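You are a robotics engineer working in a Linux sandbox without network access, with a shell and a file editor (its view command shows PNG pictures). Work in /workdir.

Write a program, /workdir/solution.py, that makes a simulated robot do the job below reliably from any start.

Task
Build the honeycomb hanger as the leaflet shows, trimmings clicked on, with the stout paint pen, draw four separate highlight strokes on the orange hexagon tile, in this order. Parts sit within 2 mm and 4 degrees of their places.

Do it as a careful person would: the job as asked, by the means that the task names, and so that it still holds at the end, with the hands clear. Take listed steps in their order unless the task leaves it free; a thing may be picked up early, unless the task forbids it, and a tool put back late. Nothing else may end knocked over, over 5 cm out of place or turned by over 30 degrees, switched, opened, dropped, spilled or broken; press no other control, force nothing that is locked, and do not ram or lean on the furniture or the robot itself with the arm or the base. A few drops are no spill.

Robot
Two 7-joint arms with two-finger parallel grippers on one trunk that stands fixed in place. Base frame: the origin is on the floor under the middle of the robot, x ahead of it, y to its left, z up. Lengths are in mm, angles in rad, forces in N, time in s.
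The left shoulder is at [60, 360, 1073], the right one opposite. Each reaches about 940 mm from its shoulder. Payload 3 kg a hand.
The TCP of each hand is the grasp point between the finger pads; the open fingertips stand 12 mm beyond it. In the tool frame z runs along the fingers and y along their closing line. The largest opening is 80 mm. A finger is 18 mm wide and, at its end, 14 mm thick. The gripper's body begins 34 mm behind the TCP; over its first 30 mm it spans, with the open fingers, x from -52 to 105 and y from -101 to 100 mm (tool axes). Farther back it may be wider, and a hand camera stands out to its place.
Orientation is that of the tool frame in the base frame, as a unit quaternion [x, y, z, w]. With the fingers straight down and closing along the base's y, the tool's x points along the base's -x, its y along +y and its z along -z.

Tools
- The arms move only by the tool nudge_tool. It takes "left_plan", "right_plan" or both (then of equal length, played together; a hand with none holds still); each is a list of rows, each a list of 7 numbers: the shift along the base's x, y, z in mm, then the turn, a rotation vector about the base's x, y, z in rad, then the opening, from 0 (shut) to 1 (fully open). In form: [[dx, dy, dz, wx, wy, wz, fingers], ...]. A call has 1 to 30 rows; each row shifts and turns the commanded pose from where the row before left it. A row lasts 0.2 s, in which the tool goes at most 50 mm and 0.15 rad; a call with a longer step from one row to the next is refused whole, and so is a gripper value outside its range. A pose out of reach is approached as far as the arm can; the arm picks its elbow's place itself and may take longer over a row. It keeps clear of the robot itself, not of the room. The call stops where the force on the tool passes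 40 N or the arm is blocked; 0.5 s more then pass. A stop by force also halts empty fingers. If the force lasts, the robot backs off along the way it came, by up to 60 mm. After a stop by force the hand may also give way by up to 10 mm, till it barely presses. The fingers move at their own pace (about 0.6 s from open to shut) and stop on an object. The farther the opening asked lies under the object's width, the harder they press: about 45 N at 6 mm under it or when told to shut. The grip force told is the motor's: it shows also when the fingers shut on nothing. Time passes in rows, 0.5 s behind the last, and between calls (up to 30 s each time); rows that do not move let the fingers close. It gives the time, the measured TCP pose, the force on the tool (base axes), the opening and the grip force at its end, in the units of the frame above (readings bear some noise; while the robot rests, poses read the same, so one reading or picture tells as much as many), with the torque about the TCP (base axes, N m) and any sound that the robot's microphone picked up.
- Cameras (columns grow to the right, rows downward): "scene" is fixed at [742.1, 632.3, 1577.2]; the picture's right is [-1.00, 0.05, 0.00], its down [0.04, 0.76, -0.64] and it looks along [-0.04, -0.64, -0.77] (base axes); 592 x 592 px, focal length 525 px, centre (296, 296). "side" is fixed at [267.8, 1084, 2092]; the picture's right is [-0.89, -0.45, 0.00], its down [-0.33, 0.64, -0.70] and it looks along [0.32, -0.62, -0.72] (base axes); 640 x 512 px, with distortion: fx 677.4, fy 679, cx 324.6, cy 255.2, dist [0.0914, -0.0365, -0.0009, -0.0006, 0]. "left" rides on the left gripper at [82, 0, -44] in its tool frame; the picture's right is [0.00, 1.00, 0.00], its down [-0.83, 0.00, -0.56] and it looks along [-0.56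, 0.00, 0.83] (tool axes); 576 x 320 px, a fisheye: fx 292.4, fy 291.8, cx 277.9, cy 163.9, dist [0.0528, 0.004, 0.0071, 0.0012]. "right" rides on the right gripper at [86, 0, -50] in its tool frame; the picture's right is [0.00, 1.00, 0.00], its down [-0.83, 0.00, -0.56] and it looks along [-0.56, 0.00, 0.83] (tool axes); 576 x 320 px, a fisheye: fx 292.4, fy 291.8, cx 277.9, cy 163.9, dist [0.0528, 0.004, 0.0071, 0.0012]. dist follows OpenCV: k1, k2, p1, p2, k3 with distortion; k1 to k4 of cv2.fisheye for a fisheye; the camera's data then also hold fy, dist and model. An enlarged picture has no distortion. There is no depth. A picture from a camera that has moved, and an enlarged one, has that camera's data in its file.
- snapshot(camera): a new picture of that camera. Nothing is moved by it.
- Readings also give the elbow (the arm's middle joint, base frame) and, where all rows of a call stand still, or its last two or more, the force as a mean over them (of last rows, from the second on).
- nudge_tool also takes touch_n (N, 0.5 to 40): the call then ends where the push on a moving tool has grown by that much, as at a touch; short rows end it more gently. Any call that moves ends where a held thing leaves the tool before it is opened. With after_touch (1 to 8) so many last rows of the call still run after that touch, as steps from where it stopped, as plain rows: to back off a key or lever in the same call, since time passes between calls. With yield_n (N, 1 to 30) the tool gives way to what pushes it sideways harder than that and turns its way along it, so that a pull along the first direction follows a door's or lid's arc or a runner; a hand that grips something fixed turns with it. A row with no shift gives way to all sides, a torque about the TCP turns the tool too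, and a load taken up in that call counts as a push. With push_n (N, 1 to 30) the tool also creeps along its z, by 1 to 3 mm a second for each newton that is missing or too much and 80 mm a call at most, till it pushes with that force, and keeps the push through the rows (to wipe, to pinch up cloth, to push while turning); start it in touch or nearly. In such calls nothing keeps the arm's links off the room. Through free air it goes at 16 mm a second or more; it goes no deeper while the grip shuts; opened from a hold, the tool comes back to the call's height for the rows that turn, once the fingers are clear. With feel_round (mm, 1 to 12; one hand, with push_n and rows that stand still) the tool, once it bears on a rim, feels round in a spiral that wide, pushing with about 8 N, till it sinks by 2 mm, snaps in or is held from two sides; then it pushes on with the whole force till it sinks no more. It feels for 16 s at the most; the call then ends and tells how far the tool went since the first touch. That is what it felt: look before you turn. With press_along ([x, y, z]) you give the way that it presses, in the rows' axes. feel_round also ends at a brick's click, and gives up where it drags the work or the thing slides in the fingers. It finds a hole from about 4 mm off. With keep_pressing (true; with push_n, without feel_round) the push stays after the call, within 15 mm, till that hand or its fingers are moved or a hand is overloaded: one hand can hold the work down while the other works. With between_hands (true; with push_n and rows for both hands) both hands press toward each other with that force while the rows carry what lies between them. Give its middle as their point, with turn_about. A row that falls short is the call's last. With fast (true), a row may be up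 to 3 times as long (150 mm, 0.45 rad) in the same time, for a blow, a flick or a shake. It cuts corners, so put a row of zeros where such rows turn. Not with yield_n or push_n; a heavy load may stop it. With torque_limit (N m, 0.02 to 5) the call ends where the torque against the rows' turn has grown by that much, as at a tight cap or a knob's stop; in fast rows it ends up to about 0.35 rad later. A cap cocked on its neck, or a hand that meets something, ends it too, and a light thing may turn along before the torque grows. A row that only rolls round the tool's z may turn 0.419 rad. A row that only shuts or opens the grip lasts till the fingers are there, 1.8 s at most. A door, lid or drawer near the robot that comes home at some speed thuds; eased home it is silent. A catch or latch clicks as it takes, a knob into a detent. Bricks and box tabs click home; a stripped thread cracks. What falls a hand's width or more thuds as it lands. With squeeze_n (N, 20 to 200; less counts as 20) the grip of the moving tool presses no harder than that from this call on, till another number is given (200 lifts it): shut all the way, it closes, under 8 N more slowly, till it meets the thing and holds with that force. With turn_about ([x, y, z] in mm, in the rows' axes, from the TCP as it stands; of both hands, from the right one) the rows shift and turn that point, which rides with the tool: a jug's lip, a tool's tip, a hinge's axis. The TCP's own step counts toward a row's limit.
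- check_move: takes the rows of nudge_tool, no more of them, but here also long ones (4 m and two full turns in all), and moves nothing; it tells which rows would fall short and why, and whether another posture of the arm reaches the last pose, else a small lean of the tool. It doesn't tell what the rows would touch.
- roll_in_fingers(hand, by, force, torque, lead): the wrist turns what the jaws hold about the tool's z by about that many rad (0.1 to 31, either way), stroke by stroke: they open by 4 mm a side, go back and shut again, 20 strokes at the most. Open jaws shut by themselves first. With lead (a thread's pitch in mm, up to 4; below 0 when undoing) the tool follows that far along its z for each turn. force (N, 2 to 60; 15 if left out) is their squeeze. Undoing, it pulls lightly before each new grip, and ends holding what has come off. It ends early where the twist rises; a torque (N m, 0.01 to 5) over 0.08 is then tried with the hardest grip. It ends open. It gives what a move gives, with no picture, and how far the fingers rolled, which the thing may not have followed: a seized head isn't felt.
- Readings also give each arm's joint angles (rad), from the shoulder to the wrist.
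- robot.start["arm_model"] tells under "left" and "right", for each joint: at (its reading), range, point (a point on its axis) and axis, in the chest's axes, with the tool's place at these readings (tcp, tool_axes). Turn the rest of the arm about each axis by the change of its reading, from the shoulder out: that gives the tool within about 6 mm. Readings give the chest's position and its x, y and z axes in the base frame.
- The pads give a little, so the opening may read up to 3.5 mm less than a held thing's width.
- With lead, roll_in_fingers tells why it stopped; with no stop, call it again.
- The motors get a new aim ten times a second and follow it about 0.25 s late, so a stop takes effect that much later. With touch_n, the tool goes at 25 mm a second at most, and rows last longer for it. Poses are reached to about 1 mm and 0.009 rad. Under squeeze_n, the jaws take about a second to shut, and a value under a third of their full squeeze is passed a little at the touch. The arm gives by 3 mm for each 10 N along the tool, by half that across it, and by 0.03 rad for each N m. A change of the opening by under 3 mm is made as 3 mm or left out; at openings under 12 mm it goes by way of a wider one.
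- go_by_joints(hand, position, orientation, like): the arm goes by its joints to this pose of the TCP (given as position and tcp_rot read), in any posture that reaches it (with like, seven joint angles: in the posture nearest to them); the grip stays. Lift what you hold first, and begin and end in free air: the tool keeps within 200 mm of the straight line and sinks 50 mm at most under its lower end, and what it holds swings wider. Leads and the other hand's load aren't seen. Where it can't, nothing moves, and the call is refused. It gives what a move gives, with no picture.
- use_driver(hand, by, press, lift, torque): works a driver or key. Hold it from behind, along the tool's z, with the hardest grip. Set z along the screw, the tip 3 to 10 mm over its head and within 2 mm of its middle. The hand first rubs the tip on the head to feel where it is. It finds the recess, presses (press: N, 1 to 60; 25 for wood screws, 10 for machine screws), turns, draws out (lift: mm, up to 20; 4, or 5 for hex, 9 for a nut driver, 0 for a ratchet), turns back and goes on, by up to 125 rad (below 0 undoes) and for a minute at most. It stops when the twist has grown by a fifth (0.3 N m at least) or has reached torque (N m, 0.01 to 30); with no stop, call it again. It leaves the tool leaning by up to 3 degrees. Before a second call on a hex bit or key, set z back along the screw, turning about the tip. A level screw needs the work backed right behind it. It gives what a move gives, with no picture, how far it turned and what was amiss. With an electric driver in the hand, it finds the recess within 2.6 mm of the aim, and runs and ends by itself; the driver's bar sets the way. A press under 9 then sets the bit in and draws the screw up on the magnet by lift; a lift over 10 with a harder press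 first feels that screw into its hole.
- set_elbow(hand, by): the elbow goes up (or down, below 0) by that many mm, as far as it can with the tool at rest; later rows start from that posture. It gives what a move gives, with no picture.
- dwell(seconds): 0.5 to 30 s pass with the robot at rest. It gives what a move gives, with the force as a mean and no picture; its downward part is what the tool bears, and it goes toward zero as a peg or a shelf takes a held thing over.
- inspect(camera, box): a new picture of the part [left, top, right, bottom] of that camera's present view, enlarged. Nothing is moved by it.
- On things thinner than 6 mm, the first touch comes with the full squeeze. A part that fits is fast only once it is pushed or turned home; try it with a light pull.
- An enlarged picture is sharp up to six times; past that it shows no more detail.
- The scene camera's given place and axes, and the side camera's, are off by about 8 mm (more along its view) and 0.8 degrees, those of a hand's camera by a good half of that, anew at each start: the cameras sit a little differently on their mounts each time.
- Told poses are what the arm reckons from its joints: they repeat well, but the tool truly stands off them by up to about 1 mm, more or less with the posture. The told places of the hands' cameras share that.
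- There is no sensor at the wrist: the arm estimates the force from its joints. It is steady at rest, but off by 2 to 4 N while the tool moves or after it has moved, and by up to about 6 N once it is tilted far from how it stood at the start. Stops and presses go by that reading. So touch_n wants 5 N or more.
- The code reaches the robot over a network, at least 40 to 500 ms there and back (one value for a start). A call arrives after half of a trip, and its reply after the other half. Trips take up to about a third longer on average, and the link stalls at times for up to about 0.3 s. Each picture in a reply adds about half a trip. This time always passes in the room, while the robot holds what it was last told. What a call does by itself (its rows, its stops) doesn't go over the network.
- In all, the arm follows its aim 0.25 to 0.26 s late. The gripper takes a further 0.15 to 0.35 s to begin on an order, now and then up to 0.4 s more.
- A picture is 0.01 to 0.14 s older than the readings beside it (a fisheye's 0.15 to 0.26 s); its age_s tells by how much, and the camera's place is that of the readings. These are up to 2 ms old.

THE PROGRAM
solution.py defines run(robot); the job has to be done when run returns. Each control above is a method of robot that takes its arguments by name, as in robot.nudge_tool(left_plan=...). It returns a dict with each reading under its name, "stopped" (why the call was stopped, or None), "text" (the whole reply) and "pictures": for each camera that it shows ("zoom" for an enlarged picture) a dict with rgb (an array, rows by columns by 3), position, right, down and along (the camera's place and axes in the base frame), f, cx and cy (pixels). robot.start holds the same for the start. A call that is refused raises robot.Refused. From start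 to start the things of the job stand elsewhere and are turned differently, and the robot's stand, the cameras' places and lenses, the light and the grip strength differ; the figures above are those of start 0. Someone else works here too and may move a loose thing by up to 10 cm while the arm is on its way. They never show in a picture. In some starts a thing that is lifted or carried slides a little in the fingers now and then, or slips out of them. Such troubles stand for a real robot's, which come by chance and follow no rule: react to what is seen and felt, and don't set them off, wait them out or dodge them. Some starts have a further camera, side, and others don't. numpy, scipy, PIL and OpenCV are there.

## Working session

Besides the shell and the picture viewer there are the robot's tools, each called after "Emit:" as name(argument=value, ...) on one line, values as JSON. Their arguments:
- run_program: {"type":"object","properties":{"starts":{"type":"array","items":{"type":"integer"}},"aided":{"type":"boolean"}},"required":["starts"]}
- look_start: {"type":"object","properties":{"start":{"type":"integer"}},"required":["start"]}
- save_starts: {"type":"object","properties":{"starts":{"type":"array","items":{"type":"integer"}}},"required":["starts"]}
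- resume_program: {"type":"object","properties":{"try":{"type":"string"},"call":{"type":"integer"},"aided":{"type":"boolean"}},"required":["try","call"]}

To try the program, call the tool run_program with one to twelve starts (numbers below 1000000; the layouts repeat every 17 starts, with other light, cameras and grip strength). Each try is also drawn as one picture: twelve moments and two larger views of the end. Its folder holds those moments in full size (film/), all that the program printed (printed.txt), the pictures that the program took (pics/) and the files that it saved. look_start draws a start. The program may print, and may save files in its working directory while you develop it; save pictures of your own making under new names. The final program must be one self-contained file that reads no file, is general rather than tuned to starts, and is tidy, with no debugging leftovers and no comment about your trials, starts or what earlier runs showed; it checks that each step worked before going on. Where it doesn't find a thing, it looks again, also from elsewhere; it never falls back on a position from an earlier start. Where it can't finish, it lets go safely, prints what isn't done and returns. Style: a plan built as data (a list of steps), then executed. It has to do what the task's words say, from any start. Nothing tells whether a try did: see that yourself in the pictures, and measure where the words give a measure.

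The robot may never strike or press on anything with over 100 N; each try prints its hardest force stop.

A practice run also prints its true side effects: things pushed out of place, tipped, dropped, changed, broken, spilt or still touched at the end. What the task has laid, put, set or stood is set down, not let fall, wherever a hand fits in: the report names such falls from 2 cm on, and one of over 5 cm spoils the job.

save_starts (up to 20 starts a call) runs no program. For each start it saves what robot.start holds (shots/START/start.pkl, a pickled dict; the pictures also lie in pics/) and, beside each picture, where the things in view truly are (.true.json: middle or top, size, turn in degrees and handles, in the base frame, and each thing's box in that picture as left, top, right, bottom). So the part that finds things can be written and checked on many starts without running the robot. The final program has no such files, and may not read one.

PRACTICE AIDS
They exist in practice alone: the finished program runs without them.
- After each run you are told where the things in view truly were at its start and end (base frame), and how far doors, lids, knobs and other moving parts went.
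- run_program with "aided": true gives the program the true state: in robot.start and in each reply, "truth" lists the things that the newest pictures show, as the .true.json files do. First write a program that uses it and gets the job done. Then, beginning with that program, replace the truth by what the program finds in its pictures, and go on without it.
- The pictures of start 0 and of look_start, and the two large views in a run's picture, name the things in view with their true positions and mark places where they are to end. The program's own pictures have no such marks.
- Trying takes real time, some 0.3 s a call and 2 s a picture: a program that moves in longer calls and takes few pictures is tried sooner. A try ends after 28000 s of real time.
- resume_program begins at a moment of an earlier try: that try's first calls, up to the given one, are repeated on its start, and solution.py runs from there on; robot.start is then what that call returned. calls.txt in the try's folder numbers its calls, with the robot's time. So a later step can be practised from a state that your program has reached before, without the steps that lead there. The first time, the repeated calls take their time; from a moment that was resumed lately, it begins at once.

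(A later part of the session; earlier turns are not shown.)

```bash
cd /workdir && ls -la dev tmp && wc -l dev/*.py
```

```text
dev:
total 96
drwxr-xr-x 2 agent agent  4096 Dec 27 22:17 .
drwxr-xr-x 8 agent agent  4096 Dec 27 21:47 ..
-rwxr-xr-x 1 agent agent   182 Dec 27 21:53 build.sh
-rw-r--r-- 1 agent agent   482 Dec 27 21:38 dbg.py
-rw-r--r-- 1 agent agent  4023 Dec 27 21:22 efit.py
-rw-r--r-- 1 agent agent  2337 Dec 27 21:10 lib0.py
-rw-r--r-- 1 agent agent  4239 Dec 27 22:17 p1_geom.py
-rw-r--r-- 1 agent agent  8373 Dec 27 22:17 p2_things.py
-rw-r--r-- 1 agent agent  7194 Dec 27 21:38 p3_vision.py
-rw-r--r-- 1 agent agent  4963 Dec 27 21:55 p3b_chart.py
-rw-r--r-- 1 agent agent  8547 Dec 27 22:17 p4_hand.py
-rw-r--r-- 1 agent agent 15480 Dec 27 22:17 p5_bench.py
-rw-r--r-- 1 agent agent  2332 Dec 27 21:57 x_data.py
-rw-r--r-- 1 agent agent   922 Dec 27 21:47 x_survey.py

tmp:
total 59924
drwxr-xr-x 2 agent agent     4096 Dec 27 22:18 .
drwxr-xr-x 8 agent agent     4096 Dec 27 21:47 ..
-rw-r--r-- 1 agent agent  1509069 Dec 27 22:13 a.png
-rw-r--r-- 1 agent agent   844967 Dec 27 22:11 b.png
-rw-r--r-- 1 agent agent      773 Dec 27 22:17 bench0.pkl
-rw-r--r-- 1 agent agent      626 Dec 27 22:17 bench1.pkl
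-rw-r--r-- 1 agent agent      725 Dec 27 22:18 bench10.pkl
-rw-r--r-- 1 agent agent      653 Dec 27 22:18 bench11.pkl
-rw-r--r-- 1 agent agent      725 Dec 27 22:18 bench12.pkl
-rw-r--r-- 1 agent agent      725 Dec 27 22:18 bench13.pkl
-rw-r--r-- 1 agent agent      725 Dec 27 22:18 bench14.pkl
-rw-r--r-- 1 agent agent      602 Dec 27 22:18 bench15.pkl
-rw-r--r-- 1 agent agent      677 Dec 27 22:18 bench16.pkl
-rw-r--r-- 1 agent agent      677 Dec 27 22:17 bench2.pkl
-rw-r--r-- 1 agent agent      725 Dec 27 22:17 bench3.pkl
-rw-r--r-- 1 agent agent      653 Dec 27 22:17 bench4.pkl
-rw-r--r-- 1 agent agent      749 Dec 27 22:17 bench5.pkl
-rw-r--r-- 1 agent agent      626 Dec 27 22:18 bench6.pkl
-rw-r--r-- 1 agent agent      626 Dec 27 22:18 bench7.pkl
-rw-r--r-- 1 agent agent      749 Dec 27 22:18 bench8.pkl
-rw-r--r-- 1 agent agent      725 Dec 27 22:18 bench9.pkl
-rw-r--r-- 1 agent agent     1670 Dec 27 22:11 bow.pkl
-rw-r--r-- 1 agent agent      310 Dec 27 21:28 cal1.pkl
-rw-r--r-- 1 agent agent     2101 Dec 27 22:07 cal2.pkl
-rw-r--r-- 1 agent agent     1798 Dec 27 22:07 cal2.py
-rw-r--r-- 1 agent agent 54838586 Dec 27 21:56 charts.pkl
-rw-r--r-- 1 agent agent  3912599 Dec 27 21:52 col.pkl
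-rw-r--r-- 1 agent agent     1670 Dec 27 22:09 common.py
-rw-r--r-- 1 agent agent     1129 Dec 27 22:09 fc.pkl
-rw-r--r-- 1 agent agent     1012 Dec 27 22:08 fing.py
-rw-r--r-- 1 agent agent      457 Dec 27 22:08 fing2.py
-rw-r--r-- 1 agent agent     2651 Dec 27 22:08 fing3.py
-rw-r--r-- 1 agent agent     2312 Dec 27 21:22 fitframe.py
-rw-r--r-- 1 agent agent     2369 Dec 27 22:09 gfit.py
-rw-r--r-- 1 agent agent    30280 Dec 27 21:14 layouts.pkl
-rw-r--r-- 1 agent agent      930 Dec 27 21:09 mont.py
-rw-r--r-- 1 agent agent     1680 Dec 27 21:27 parts0.py
-rw-r--r-- 1 agent agent     5358 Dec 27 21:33 parts1.py
-rw-r--r-- 1 agent agent     1213 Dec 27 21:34 parts2.py
-rw-r--r-- 1 agent agent      730 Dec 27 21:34 parts3.py
-rw-r--r-- 1 agent agent      966 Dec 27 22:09 parts4.py
-rw-r--r-- 1 agent agent     3726 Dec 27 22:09 parts5.py
-rw-r--r-- 1 agent agent     2813 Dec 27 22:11 parts6.py
-rw-r--r-- 1 agent agent      740 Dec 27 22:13 parts7.py
-rw-r--r-- 1 agent agent     2193 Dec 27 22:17 plan1.py
-rw-r--r-- 1 agent agent     1187 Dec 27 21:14 reach.py
-rw-r--r-- 1 agent agent     1167 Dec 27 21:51 seg.py
-rw-r--r-- 1 agent agent     1752 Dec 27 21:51 seg2.py
-rw-r--r-- 1 agent agent     1169 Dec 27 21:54 spot.py
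-rw-r--r-- 1 agent agent     1009 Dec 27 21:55 spot2.py
-rw-r--r-- 1 agent agent     1113 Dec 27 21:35 stale.py
-rw-r--r-- 1 agent agent      312 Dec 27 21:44 v1.py
-rw-r--r-- 1 agent agent      652 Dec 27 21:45 v2.py
-rw-r--r-- 1 agent agent      307 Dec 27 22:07 v3.py
-rw-r--r-- 1 agent agent      567 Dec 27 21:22 x1.pkl
-rw-r--r-- 1 agent agent      567 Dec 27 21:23 x2.pkl
   13 dev/dbg.py
   75 dev/efit.py
   37 dev/lib0.py
  138 dev/p1_geom.py
  175 dev/p2_things.py
  127 dev/p3_vision.py
   87 dev/p3b_chart.py
  186 dev/p4_hand.py
  283 dev/p5_bench.py
   42 dev/x_data.py
   17 dev/x_survey.py
 1180 total
```

```bash
cd /workdir && cat dev/p1_geom.py dev/p2_things.py
```

```text
"""Builds the honeycomb hanger and draws four highlight strokes on its orange tile.

Lengths are in mm, angles in rad.  A pose is a 4 x 4 matrix in the base frame.
"""
import copy
import functools
import itertools
from typing import NamedTuple

import cv2
import numpy as np
from scipy import ndimage
from scipy.spatial import ConvexHull
from scipy.spatial.distance import cdist
from scipy.spatial.transform import Rotation

DEG = np.pi / 180


class Trouble(Exception):
    """A step did not work out; the text says why."""


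# --------------------------------------------------------------------------- poses

def pose(x=0.0, y=0.0, z=0.0, yaw=0.0):
    c, s = np.cos(yaw), np.sin(yaw)
    return np.array([[c, -s, 0, x], [s, c, 0, y], [0, 0, 1, z], [0, 0, 0, 1.0]])


def twist(six):
    """The pose with this shift and rotation vector."""
    T = np.eye(4)
    T[:3, :3] = cv2.Rodrigues(np.asarray(six[3:6], float))[0]
    T[:3, 3] = six[:3]
    return T


def inv(T):
    out = np.eye(4)
    out[:3, :3] = T[:3, :3].T
    out[:3, 3] = -T[:3, :3].T @ T[:3, 3]
    return out


def apply(T, points):
    return np.asarray(points, float) @ T[:3, :3].T + T[:3, 3]


def yaw_of(T):
    return np.arctan2(T[1, 0] - T[0, 1], T[0, 0] + T[1, 1])


def levelled(T):
    return pose(*T[:3, 3], yaw_of(T))


def lean_of(T):
    return np.arccos(np.clip(T[2, 2], -1, 1))


def wrap(angle, period=2 * np.pi):
    return (angle + period / 2) % period - period / 2


def unit(angle):
    return np.array([np.cos(angle), np.sin(angle)])


def norm(v):
    return np.linalg.norm(v, axis=-1)


# --------------------------------------------------------------------------- shapes

def ring(radius, z, centre=(0, 0), corners=32, narrow=1.0):
    """A closed polygon at height z with a corner on the x axis."""
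    a = np.linspace(0, 2 * np.pi, corners + 1)
    return np.c_[centre[0] + radius * np.cos(a), centre[1] + narrow * radius * np.sin(a), np.full(len(a), z)]


def lathe(profile, **how):
    return np.vstack([ring(radius, z, **how) for radius, z in profile])


def box(xs, ys, zs):
    return np.array(list(itertools.product(xs, ys, zs)), float)


class Solid:
    """A convex body."""

    def __init__(self, points):
        self.hull = ConvexHull(points)
        self.points = np.asarray(points, float)
        self.planes = np.unique(self.hull.equations.round(5), axis=0)

    def outline(self, eye):
        """The edges that bound it as seen from the eye, as pairs of points."""
        front = self.hull.equations @ np.r_[eye, 1] > 0
        facet, k = np.nonzero(front[:, None] & ~front[self.hull.neighbors])
        corners = self.hull.simplices
        return self.points[np.c_[corners[facet, (k + 1) % 3], corners[facet, (k + 2) % 3]]]

    def hides(self, eye, points, grow=-0.2):
        start = self.planes @ np.r_[eye, 1] - grow
        slope = (points - eye) @ self.planes[:, :3].T
        at = -start / np.where(abs(slope) < 1e-9, 1e-9, slope)
        enter = np.where(slope < 0, at, 0).max(1)
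        leave = np.where(slope >= 0, at, 1).min(1)
        return enter < leave


class Shape:
    """What a thing looks like: bodies with an outline, lines on it, and bodies that only hide."""

    def __init__(self, bodies=(), lines=(), hiders=(), step=1.0):
        self.bodies = [Solid(b) for b in bodies]
        self.solids = self.bodies + [Solid(b) for b in hiders]
        self.lines = [np.stack([line[:-1], line[1:]], 1) for line in map(np.asarray, lines)]
        self.step = step

    def hides(self, eye, points, grow=-0.2):
        return np.any([solid.hides(eye, points, grow) for solid in self.solids], axis=0)

    def edges(self, eye, sparse=1.0):
        """Points on the edges that the eye sees, and the edges' directions there."""
        pieces = np.concatenate(self.lines + [body.outline(eye) for body in self.bodies])
        span = pieces[:, 1] - pieces[:, 0]
        length = norm(span)
        end = np.cumsum(length)
        at = np.arange(self.step / 2, end[-1], self.step * sparse)
        k = np.searchsorted(end, at)
        along = span[k] / length[k, None]
        points = pieces[k, 1] - along * (end[k] - at)[:, None]
        seen = ~self.hides(eye, points)
        return points[seen], along[seen]


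# --------------------------------------------------------------------------- the kit

TILE_RADIUS, TILE_HEIGHT, TILE_WIDTH = 31.9, 14.0, 55.3
HANGING_HOLE = (0.0, 22.0)
CELLS = {"orange": (0.0, -34.0), "teal": (-58.9, 0.0), "white": (58.9, 0.0), "top": (0.0, 34.0)}
POCKETS = ("orange", "teal", "white")
LOBE_RADIUS, POCKET_RADIUS = 42.0, 32.5
FLOOR, RIM, DECK, PEG_TOP = 6.0, 11.0, 20.0, 26.0
PEGS = {"bead": (0.0, -12.0), "bee": CELLS["teal"], "sunflower": CELLS["white"], "bow": (0.0, 44.0)}
SEATS = {**{name: pose(*CELLS[name], FLOOR) for name in POCKETS}, **{name: pose(*at, DECK) for name, at in PEGS.items()}}
FINGERTIP, FINGER_WIDTH, FULL_GAP = 12.0, 18.0, 80.0
PEN_LENGTH, PEN_RADIUS, PEN_FOOT, STAND_HEIGHT = 125.0, 7.7, 9.0, 46.0


def hexagon(radius, z, centre=(0, 0)):
    return ring(radius, z, centre, corners=6)


def hexagon_discs(radius, top, centre=(0, 0)):
    corners = hexagon(radius * 0.7, 0, centre)[:6, :2]
    return [(*centre, radius * 0.866, top)] + [(*c, radius * 0.26, top) for c in corners]


def frame_shape():
    lines, hiders = [], []
    for name, centre in CELLS.items():
        hiders.append(lathe([(LOBE_RADIUS, 0.5), (LOBE_RADIUS, RIM)], centre=centre, corners=6))
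        for z in (0.5, RIM):
            corners = hexagon(LOBE_RADIUS, z, centre)
            for side in np.stack([corners[:-1], corners[1:]], 1):
                if np.sum(norm(np.array(list(CELLS.values())) - side.mean(0)[:2]) < LOBE_RADIUS) == 1:
                    lines.append(side * 0.88 + side[::-1] * 0.12)
        if name in POCKETS:
            lines.append(hexagon(POCKET_RADIUS, RIM, centre))
    bodies = [lathe([(1.95, RIM), (1.95, PEG_TOP - 2.2), (1.2, PEG_TOP - 1)], centre=peg, corners=16)
              for peg in PEGS.values()]
    boss = lathe([(9, RIM), (9, DECK + 0.35)], centre=PEGS["bow"])
    return Shape(bodies + [boss], lines + [ring(9, DECK + 0.35, PEGS["bow"])], hiders, step=2.0)


def tile_shape(hole):
    body = lathe([(TILE_RADIUS, 1.0), (TILE_RADIUS, TILE_HEIGHT)], corners=6)
    return Shape([body], [hexagon(TILE_RADIUS, TILE_HEIGHT)] + 3 * [ring(2.55, TILE_HEIGHT, hole)], step=1.3)


def bead_shape():
    return Shape([lathe([(6, 0), (7.5, 2), (7.5, 10), (4, 14)])], [ring(7.5, 10), ring(4, 14)], step=0.5)


def sunflower_shape():
    radius = np.tile([14.2, 15.7, 16.9, 18, 18.9, 18, 16.9, 15.7], 11)[:81]
    angle = (np.arange(81) / 8 - 0.5) * np.pi / 5
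    petals = np.c_[radius * np.cos(angle), radius * np.sin(angle), np.full(81, 3.3)]
    return Shape([lathe([(7.45, 3.3), (7.45, 12.6), (5.4, 15)])], [petals], step=0.8)


def bee_shape():
    length, width, waist, dome = 15.9, 8.35, 9.1, 4.8
    back = [(length * np.cos(a), waist + dome * np.sin(a)) for a in np.linspace(0, 1.45, 6)]
    arc = np.linspace(0, np.pi, 13)
    stripes = []
    for x in (-11.5, -7.4, -3.85, 3.85, 7.15, 10.5):
        size = np.sqrt(1 - (x / length) ** 2)
        stripes.append(np.c_[np.full(15, x), np.r_[1, np.cos(arc), -1] * width * size,
                             np.r_[0.5, waist + dome * size * np.sin(arc), 0.5]])
    wing = apply(pose(-1, 4.8, 0, -0.49), lathe([(7.5, 13.3), (7.5, 14.6)], narrow=0.48, corners=24))
    return Shape([lathe([(length, 0)] + back, narrow=width / length), wing, wing * [1, -1, 1]], stripes, step=0.8)


def bow_shape():
    knot = lathe([(7.5, 0), (8.05, 2), (8.05, 12.4), (5.5, 16)])
    x = np.array([9, 13.5, 18, 22, 25.5, 27.8, 29, 28.4, 25.5])
    z = np.array([10.3, 12.85, 14.5, 15, 13.9, 12, 8.5, 5, 2])
    half = np.array([7.6, 9.1, 10.1, 10.8, 11.6, 11.8, 12, 11.9, 11.5])
    lines = [np.c_[x, y + 0 * x, z] for y in (-5.15, 0, 4.9, half, -half)]
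    tail = [(3.5, -10, 3.8), (16.15, -35.4, 3.8), (18.9, -27.1, 3.8), (26.75, -27.5, 3.8), (15.9, -14, 3.8)]
    loop = np.vstack(lines[3:] + [box([6], [-3, 3], [7, 9]), box([20], [-10, 10], [1.2])])
    both = [np.array([side, 1, 1]) for side in (1, -1)]
    return Shape([knot], [np.array(line) * side for line in lines + [tail] for side in both],
                 [loop * side for side in both], step=0.9)


def pen_shape():
    barrel = lathe([(7.55, 30), (7.55, 112)])
    cap = lathe([(PEN_RADIUS, 112), (PEN_RADIUS, PEN_LENGTH)])
    return Shape([barrel, cap], [ring(7.55, 49), ring(PEN_RADIUS, 112), ring(PEN_RADIUS, PEN_LENGTH)], step=1.2)


def stand_shape():
    corner = [(24 + 6 * np.cos(a), 24 + 6 * np.sin(a), 0) for a in np.linspace(0, np.pi / 2, 5)]
    rim = np.vstack([apply(pose(yaw=k * np.pi / 2), corner) for k in range(4)] + [corner[:1]])
    top = rim + [0, 0, STAND_HEIGHT]
    return Shape([np.vstack([rim, top])], [top, ring(8.9, STAND_HEIGHT)], step=2.0)


class Grip(NamedTuple):
    """A way to hold a thing, in its own axes; tips is the height of the fingertips."""

    heading: float
    width: float
    tips: float
    x: float = 0.0
    y: float = 0.0
    tilt: float = 0.0
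    rough: bool = False

    def stance(self, T):
        height = self.tips + FINGERTIP * np.cos(self.tilt) + FINGER_WIDTH / 2 * abs(np.sin(self.tilt))
        return np.r_[apply(T, [self.x, self.y, height]), yaw_of(T) + self.heading, self.tilt]

    def gap(self):
        return min(self.width + 13, FULL_GAP)


def grips(step, width, tips, **more):
    return [Grip(heading * DEG, width, tips, **more) for heading in range(0, 360, step)]


class Kind:
    """A thing of the kit.

    discs: (x, y, radius, top) of upright cylinders that it fills.  period: the turn after which it looks
    the same (0 if round).  grips serve to mount it, handles to shift it on the table.
    """

    def __init__(self, title, shape, discs, period, grips=(), handles=()):
        self.title, self.shape, self.period = title, shape, period * DEG
        self.grips, self.handles = list(grips), list(handles) or list(grips)
        self.discs = np.array(discs, float)
        self.radius = max(norm(self.discs[:, :2]) + self.discs[:, 2])
        self.height = self.discs[:, 3].max()
        self.hull = np.vstack([ring(r, z, (x, y), corners=6) for x, y, r, top in self.discs for z in (0, top)])


def tile_kind(colour, hole, period):
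    return Kind(colour + " tile", tile_shape(hole), hexagon_discs(TILE_RADIUS, TILE_HEIGHT), period,
                grips(60, TILE_WIDTH, 7.5), grips(60, TILE_WIDTH, 2.5))


def frame_handles(filled):
    """The outer walls of the empty pockets, and the tiles in the others."""
    handles = []
    for name in POCKETS:
        if name in filled:
            handles += grips(60, TILE_WIDTH, RIM + 2, x=CELLS[name][0], y=CELLS[name][1])
            continue
        for out in np.arange(30, 360, 60) * DEG:
            x, y = CELLS[name] + 0.433 * (LOBE_RADIUS + POCKET_RADIUS) * unit(out)
            if np.sum(norm(np.array(list(CELLS.values())) - (x, y)) < LOBE_RADIUS) == 1:
                handles += [Grip(out + side * 90 * DEG, 8.2, FLOOR + 1.2, x, y) for side in (1, -1)]
    return handles


FRAME_DISCS = (sum((hexagon_discs(LOBE_RADIUS, RIM, centre) for centre in CELLS.values()), [])
               + [(*peg, 3, PEG_TOP) for peg in PEGS.values()] + [(*PEGS["bow"], 9, DECK), (0, 88, 22, 9)])
BOW_DISCS = [(0, 0, 8, 16)] + [(side * x, y, radius, top) for side in (1, -1) for x, y, radius, top in
                               [(18, 0, 11, 15), (24, 7, 6, 15), (24, -7, 6, 15), (10, -17, 7, 4), (18, -27, 9, 4)]]
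STAND_DISCS = [(x, y, 15, STAND_HEIGHT) for x in (-17, 0, 17) for y in (-17, 0, 17)]
PEN_TIPS = 92.0

KINDS = {
    "frame": Kind("frame", frame_shape(), FRAME_DISCS, 360),
    "orange": tile_kind("orange", HANGING_HOLE, 360),
    "white": tile_kind("white", (0, 0), 60),
    "teal": tile_kind("teal", (0, 0), 60),
    "bead": Kind("red bead", bead_shape(), [(0, 0, 7.5, 14)], 0, grips(20, 15, 2.5)),
    "sunflower": Kind("sunflower", sunflower_shape(), [(0, 0, 19, 3.3), (0, 0, 7.5, 15)], 36, grips(18, 15, 4.8)),
    "bee": Kind("bee", bee_shape(), [(0, 0, 9.5, 15), (-8, 0, 8, 14), (8, 0, 8, 14)], 360, grips(180, 17, 2.5),
                grips(180, 17, 2.5) + grips(20, 32, 2.5, rough=True)),
    "bow": Kind("bow", bow_shape(), BOW_DISCS, 360, grips(180, 16, 5.3),
                grips(180, 16, 5.3) + grips(20, 63, 5.3, rough=True)),
    "stand": Kind("pen stand", stand_shape(), STAND_DISCS, 90, grips(20, 2 * PEN_RADIUS, PEN_FOOT + PEN_TIPS)),
    "pen": Kind("pen", pen_shape(), [(0, 0, PEN_RADIUS + 3, PEN_LENGTH)], 0, grips(20, 2 * PEN_RADIUS, PEN_TIPS)),
}
```

```bash
cd /workdir && cat dev/p3_vision.py dev/p3b_chart.py
```

```text
# --------------------------------------------------------------------------- seeing

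class View:
    """An enlarged picture of a hand's camera, with the true place of that camera."""

    def __init__(self, picture, told, correction, hiders=()):
        self.rgb = picture["rgb"]
        self.f, self.centre = picture["f"], np.array([picture["cx"], picture["cy"]]) - 0.5
        self.size = np.array(self.rgb.shape[1::-1])
        self.told, self.camera = told, told @ correction
        self.hiders = list(hiders)
        self.tone = cv2.GaussianBlur(np.log(self.rgb.astype(np.float32) + 30), (0, 0), 0.9)

    def pixels(self, points):
        q = apply(inv(self.camera), points)
        return self.centre + self.f * q[..., :2] / np.maximum(q[..., 2:], 1)

    def on_plane(self, pixels, z):
        rays = np.append((pixels - self.centre) / self.f, np.ones_like(pixels[..., :1]), -1) @ self.camera[:3, :3].T
        return self.camera[:3, 3] + rays * (z - self.camera[2, 3]) / rays[..., 2:]

    def sample(self, image, pixels):
        flat = pixels.astype(np.float32).reshape(len(pixels), -1, 2)
        values = cv2.remap(image, flat, None, cv2.INTER_LINEAR, borderMode=cv2.BORDER_REPLICATE)
        return values.reshape(pixels.shape[:-1] + image.shape[2:])

    def shows(self, points, others=()):
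        """Which points lie in the picture, hidden neither by the fingers nor by the other things."""
        at = self.pixels(points)
        seen = np.all((at > 4) & (at < self.size - 5), axis=-1)
        for shape, T in self.hiders + list(others):
            back = inv(T)
            seen &= ~shape.hides(apply(back, self.camera[:3, 3]), apply(back, points), grow=0.3)
        return seen

    def edges(self, shape, T, others=(), sparse=1.0):
        """Per visible edge point: its pixel, the normal there, how a twist of T moves it, and mm per pixel."""
        C = inv(self.camera) @ T
        points, along = shape.edges(inv(C)[:3, 3], sparse)
        seen = self.shows(apply(T, points), others) if len(points) else np.zeros(0, bool)
        points, along = points[seen], along[seen]
        q = apply(C, points)
        slope = np.zeros((len(q), 2, 3))
        slope[:, 0, 0] = slope[:, 1, 1] = 1
        slope[:, :, 2] = -q[:, :2] / q[:, 2:]
        slope = slope @ C[:3, :3] * (self.f / q[:, 2])[:, None, None]
        tangent = np.einsum("nij,nj->ni", slope, along)
        normal = tangent[:, ::-1] * [1, -1] / np.maximum(norm(tangent), 1e-9)[:, None]
        motion = np.concatenate([slope, np.cross(points[:, None], slope)], axis=2)
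        return self.centre + self.f * q[:, :2] / q[:, 2:], normal, motion, q[:, 2] / self.f

    def nearest_edges(self, pixels, normal, reach):
        """How far along each normal the picture's edge lies (pixels), and whether there is one."""
        steps = np.arange(-reach - 2, reach + 3)
        tangent = normal[:, ::-1] * [1, -1]
        strip = self.sample(self.tone, pixels[:, None, None] + steps[:, None, None] * normal[:, None, None]
                            + np.arange(-2, 3)[:, None] * tangent[:, None, None])
        across = norm((strip[:, 2:] - strip[:, :-2]).mean(2)) / 2
        lengthwise = norm(strip[:, 1:-1, -1] - strip[:, 1:-1, 0]) / 4
        before, here, after = across[:, :-2], across[:, 1:-1], across[:, 2:]
        peak = (here >= before) & (here > after) & (here > 0.014) & (here > 1.5 * lengthwise[:, 1:-1])
        best = np.argmax(peak * np.sqrt(here) * np.exp(-0.8 * (steps[2:-2] / reach) ** 2), axis=1)
        k = np.arange(len(best)), best
        fraction = 0.5 * (before[k] - after[k]) / np.minimum(before[k] - 2 * here[k] + after[k], -1e-9)
        return steps[2:-2][best] + np.clip(fraction, -1, 1), peak[k]

    def directions(self, blur):
        """The direction of the picture's edges as cosine and sine of twice their normal's angle."""
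        gx, gy = (cv2.Sobel(self.tone, cv2.CV_32F, *order, scale=1 / 8) for order in ((1, 0), (0, 1)))
        xx, yy, xy = (gx * gx).sum(2), (gy * gy).sum(2), (gx * gy).sum(2)
        return cv2.GaussianBlur(np.dstack([xx - yy, 2 * xy]) / (xx + yy + 0.035 ** 2)[..., None], (0, 0), blur)


class Sighting:
    """A fitted pose, the share of the edges that agree with it, and how many were in view."""

    def __init__(self, T, quality=0.0, count=0):
        self.pose, self.quality, self.count = T, quality, count


def refine(view, shape, T, expected, doubt, others=(), reaches=(2.5, 1.5, 1.0, 0.6, 0.4)):
    """Pulls a shape onto the picture's edges; doubt tells how far it may stand from the expected pose."""
    for reach in reaches:
        pixels, normal, motion, scale = view.edges(shape, T, others)
        if len(pixels) < 15:
            return Sighting(T)
        offset, found = view.nearest_edges(pixels, normal, max(2, int(reach / scale.mean())))
        offset, slope = offset * scale, np.einsum("ni,nij->nj", normal, motion) * scale[:, None]
        away = inv(expected) @ T
        away = np.r_[away[:3, 3], Rotation.from_matrix(away[:3, :3]).as_rotvec()]
        stiff, step = 1 / np.square(doubt), np.zeros(6)
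        for _ in range(6):
            loose = max(0.3 * reach, 0.5 * scale.mean())
            weight = found / (1 + ((offset - slope @ step) / loose) ** 2) * min(1, 60 / len(pixels)) / loose ** 2
            step = np.linalg.solve(slope.T @ (slope * weight[:, None]) + np.diag(stiff),
                                   slope.T @ (weight * offset) - stiff * away)
        T = T @ twist(step)
    agree = found & (abs(offset - slope @ step) < np.maximum(0.35, 1.1 * scale))
    return Sighting(T, agree.mean(), len(agree))


def locate(view, shape, guess, doubt, shift=(3, 3, 0), turn=0.0, others=(), tries=3):
    """The best fit of a shape within that shift (along its own axes) and turn of the guess."""
    pixels, _, _, scale = view.edges(shape, guess, others)
    if len(pixels) < 15:
        return Sighting(guess)
    size = norm(pixels - pixels.mean(0)).mean() * scale.mean()
    grain = max(1.0, 2 * scale.mean(), max(shift) / 12)
    field = view.directions(0.5 * grain / scale.mean())
    shifts = box(*(np.linspace(-s, s, 2 * round(s / g) + 1) for s, g in zip(shift, (grain, grain, 2 * grain))))
    starts = []
    for yaw in np.linspace(-turn, turn, 2 * round(turn * size / grain) + 1):
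        spin = pose(yaw=yaw)
        at, normal, motion, _ = view.edges(shape, guess @ spin, others, sparse=max(1, len(pixels) / 130))
        if len(at) < 8:
            continue
        wanted = np.c_[normal[:, 0] ** 2 - normal[:, 1] ** 2, 2 * normal[:, 0] * normal[:, 1]]
        moved = at[:, None] + (shifts @ spin[:3, :3]) @ motion[:, :, :3].transpose(0, 2, 1)
        score = np.einsum("nsk,nk->s", view.sample(field, moved), wanted) / len(at)
        starts.append((score.max(), guess @ pose(*shifts[score.argmax()], yaw)))
    peaks = [s for k, s in enumerate(starts) if s[0] >= max(n[0] for n in starts[max(0, k - 2):k + 3])]
    reaches = grain * np.array([1.5, 1.2, 0.8, 0.6, 0.4])
    sightings = [refine(view, shape, T, T, doubt, others, reaches)
                 for _, T in sorted(peaks, key=lambda s: -s[0])[:tries]]
    return max(sightings, key=lambda s: s.quality, default=Sighting(guess))



# Colours against the table's: logarithms of red to green, green to blue, and brightness.
PALETTE = {"table": (0, 0, 0), "shade": (0.02, 0.02, -0.45), "white": (0.1, 0.12, 0.28), "black": (0.1, 0.13, -0.9),
           "teal": (-0.22, 0.06, -0.15), "orange": (0.37, 0.75, -0.15), "yellow": (0.3, 1.15, -0.3),
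           "red": (0.95, 0.3, -0.65), "brown": (0.42, 0.37, -0.75), "tan": (0.26, 0.39, -0.12)}

# What a thing shows from above: (colours, from radius, to radius, least and usual share of that ring).
GROUND = "table shade"
MARKS = {
    "frame": [("brown", 0, 60, 0.5, 0.95)],
    "orange": [("orange", 0, 30, 0.25, 0.6), ("orange tan white", 0, 30, 0.5, 0.9)],
    "white": [("white", 0, 30, 0.4, 0.9), (GROUND, 40, 46, 0.2, 0.5)],
    "teal": [("teal", 0, 30, 0.4, 0.95)],
    "bead": [("red", 0, 8, 0.3, 0.85)],
    "sunflower": [("yellow orange", 9, 17, 0.4, 0.8), ("brown red", 0, 6, 0.3, 0.8)],
    "bee": [("yellow orange tan", 0, 16, 0.05, 0.2), ("black", 0, 16, 0.0, 0.04), ("white", 0, 12, 0.05, 0.2),
            (GROUND, 21, 28, 0.8, 0.97), ("table", 18, 28, 0.4, 0.75)],
    "bow": [("orange tan brown", 0, 8, 0.4, 0.85), ("black", 10, 28, 0.02, 0.1), ("black white shade", 14, 28, 0.25, 0.5),
            (GROUND + " black white", 14, 40, 0.8, 0.93)],
    "stand": [("tan", 0, 32, 0.4, 0.9)],
}


def largest(mask):
    labels, _ = ndimage.label(mask)
    return (labels == 1 + np.argmax(np.bincount(labels.ravel(), minlength=2)[1:]))


def filled(mask):
    """The convex hull of a mask."""
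    hull = np.zeros(mask.shape, np.uint8)
    if mask.any():
        cv2.fillConvexPoly(hull, cv2.convexHull(cv2.findNonZero(mask.astype(np.uint8))), 1)
    return hull > 0


class Chart:
    """A wide view laid flat on the table: the bare table, the leaflet, and the colours of the rest."""

    CELL = 1.5

    def __init__(self, view, height):
        self.view = view
        heading = stance_of(view.tool)[3]
        ahead, across = np.meshgrid(np.arange(-120, 600, self.CELL), np.arange(-420, 420, self.CELL), indexing="ij")
        self.points = apply(pose(*view.camera[:2, 3], height, heading), np.dstack([ahead, across, 0 * ahead]))
        size, coarse = ahead.shape[::-1], self.points[::4, ::4]
        seen = view.shows(coarse.reshape(-1, 3)).reshape(coarse.shape[:2])
        seen = ndimage.minimum_filter(cv2.resize(seen.astype(np.uint8), size, interpolation=cv2.INTER_NEAREST), 9) > 0
        rgb = view.sample(view.rgb, view.pixels(self.points)).astype(np.float32)
        tone = np.log(cv2.GaussianBlur(rgb, (0, 0), 0.7) + 8)
        slope = sum(np.square(cv2.Sobel(tone, cv2.CV_32F, *order, scale=1 / 8)).sum(2) for order in ((1, 0), (0, 1)))
        self.bare = largest(seen & (cv2.GaussianBlur(np.sqrt(slope), (0, 0), 1.5) < 0.022))
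        weight = self.bare[::4, ::4].astype(np.float32) + 1e-4
        known = np.where(self.bare[..., None], tone, np.median(tone[self.bare], axis=0))[::4, ::4]
        table = cv2.GaussianBlur(known * weight[..., None], (0, 0), 7) / cv2.GaussianBlur(weight, (0, 0), 7)[..., None]
        colour = (tone - cv2.resize(table, size)) @ np.array([[1, -1, 0], [0, 1, -1], [1 / 3, 1 / 3, 1 / 3]], np.float32).T
        apart = [np.square((colour - np.float32(c)) * np.float32([1, 0.7, 0.4])).sum(2) for c in PALETTE.values()]
        self.colour = np.where(seen, np.argmin(apart, axis=0), -1)
        self.colour[~filled(self.bare)] = -1
        self.paper = cv2.GaussianBlur(self.coloured("white").astype(np.float32), (0, 0), 3) > 0.6
        labels, count = ndimage.label((self.colour >= 0) & ~self.bare)
        for k, cut in enumerate(ndimage.find_objects(labels), 1):
            mine = labels[cut] == k
            around = tuple(slice(max(0, c.start - 1), c.stop + 1) for c in cut)
            big = (self.paper[cut] & mine).sum() * self.CELL ** 2 > 4500
            cut_off = np.any(self.colour[around][ndimage.binary_dilation(labels[around] == k)] < 0)
            if not (big or cut_off and ahead[cut].max() > 400):
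                self.paper[cut] &= ~mine
        self.paper &= ~self.bare
        self.colour[filled(self.paper)] = -1

    def coloured(self, names):
        return np.isin(self.colour, [list(PALETTE).index(name) for name in names.split()])

    def spot(self, name):
        """Where a thing's colours show best, and how well (1 at best)."""
        score = 1.0
        for colours, inner, outer, least, usual in MARKS[name]:
            steps = np.arange(-int(outer / self.CELL), int(outer / self.CELL) + 1) * self.CELL
            radius = np.hypot(steps, steps[:, None])
            kernel = ((radius >= inner) & (radius <= outer)).astype(np.float32)
            found = cv2.filter2D(self.coloured(colours).astype(np.float32), -1, kernel / kernel.sum())
            score = score * np.clip((found - least) / (usual - least), 0, 1)
        best = np.unravel_index(cv2.GaussianBlur(score, (0, 0), 2).argmax(), score.shape)
        return self.points[best], score[best]
```

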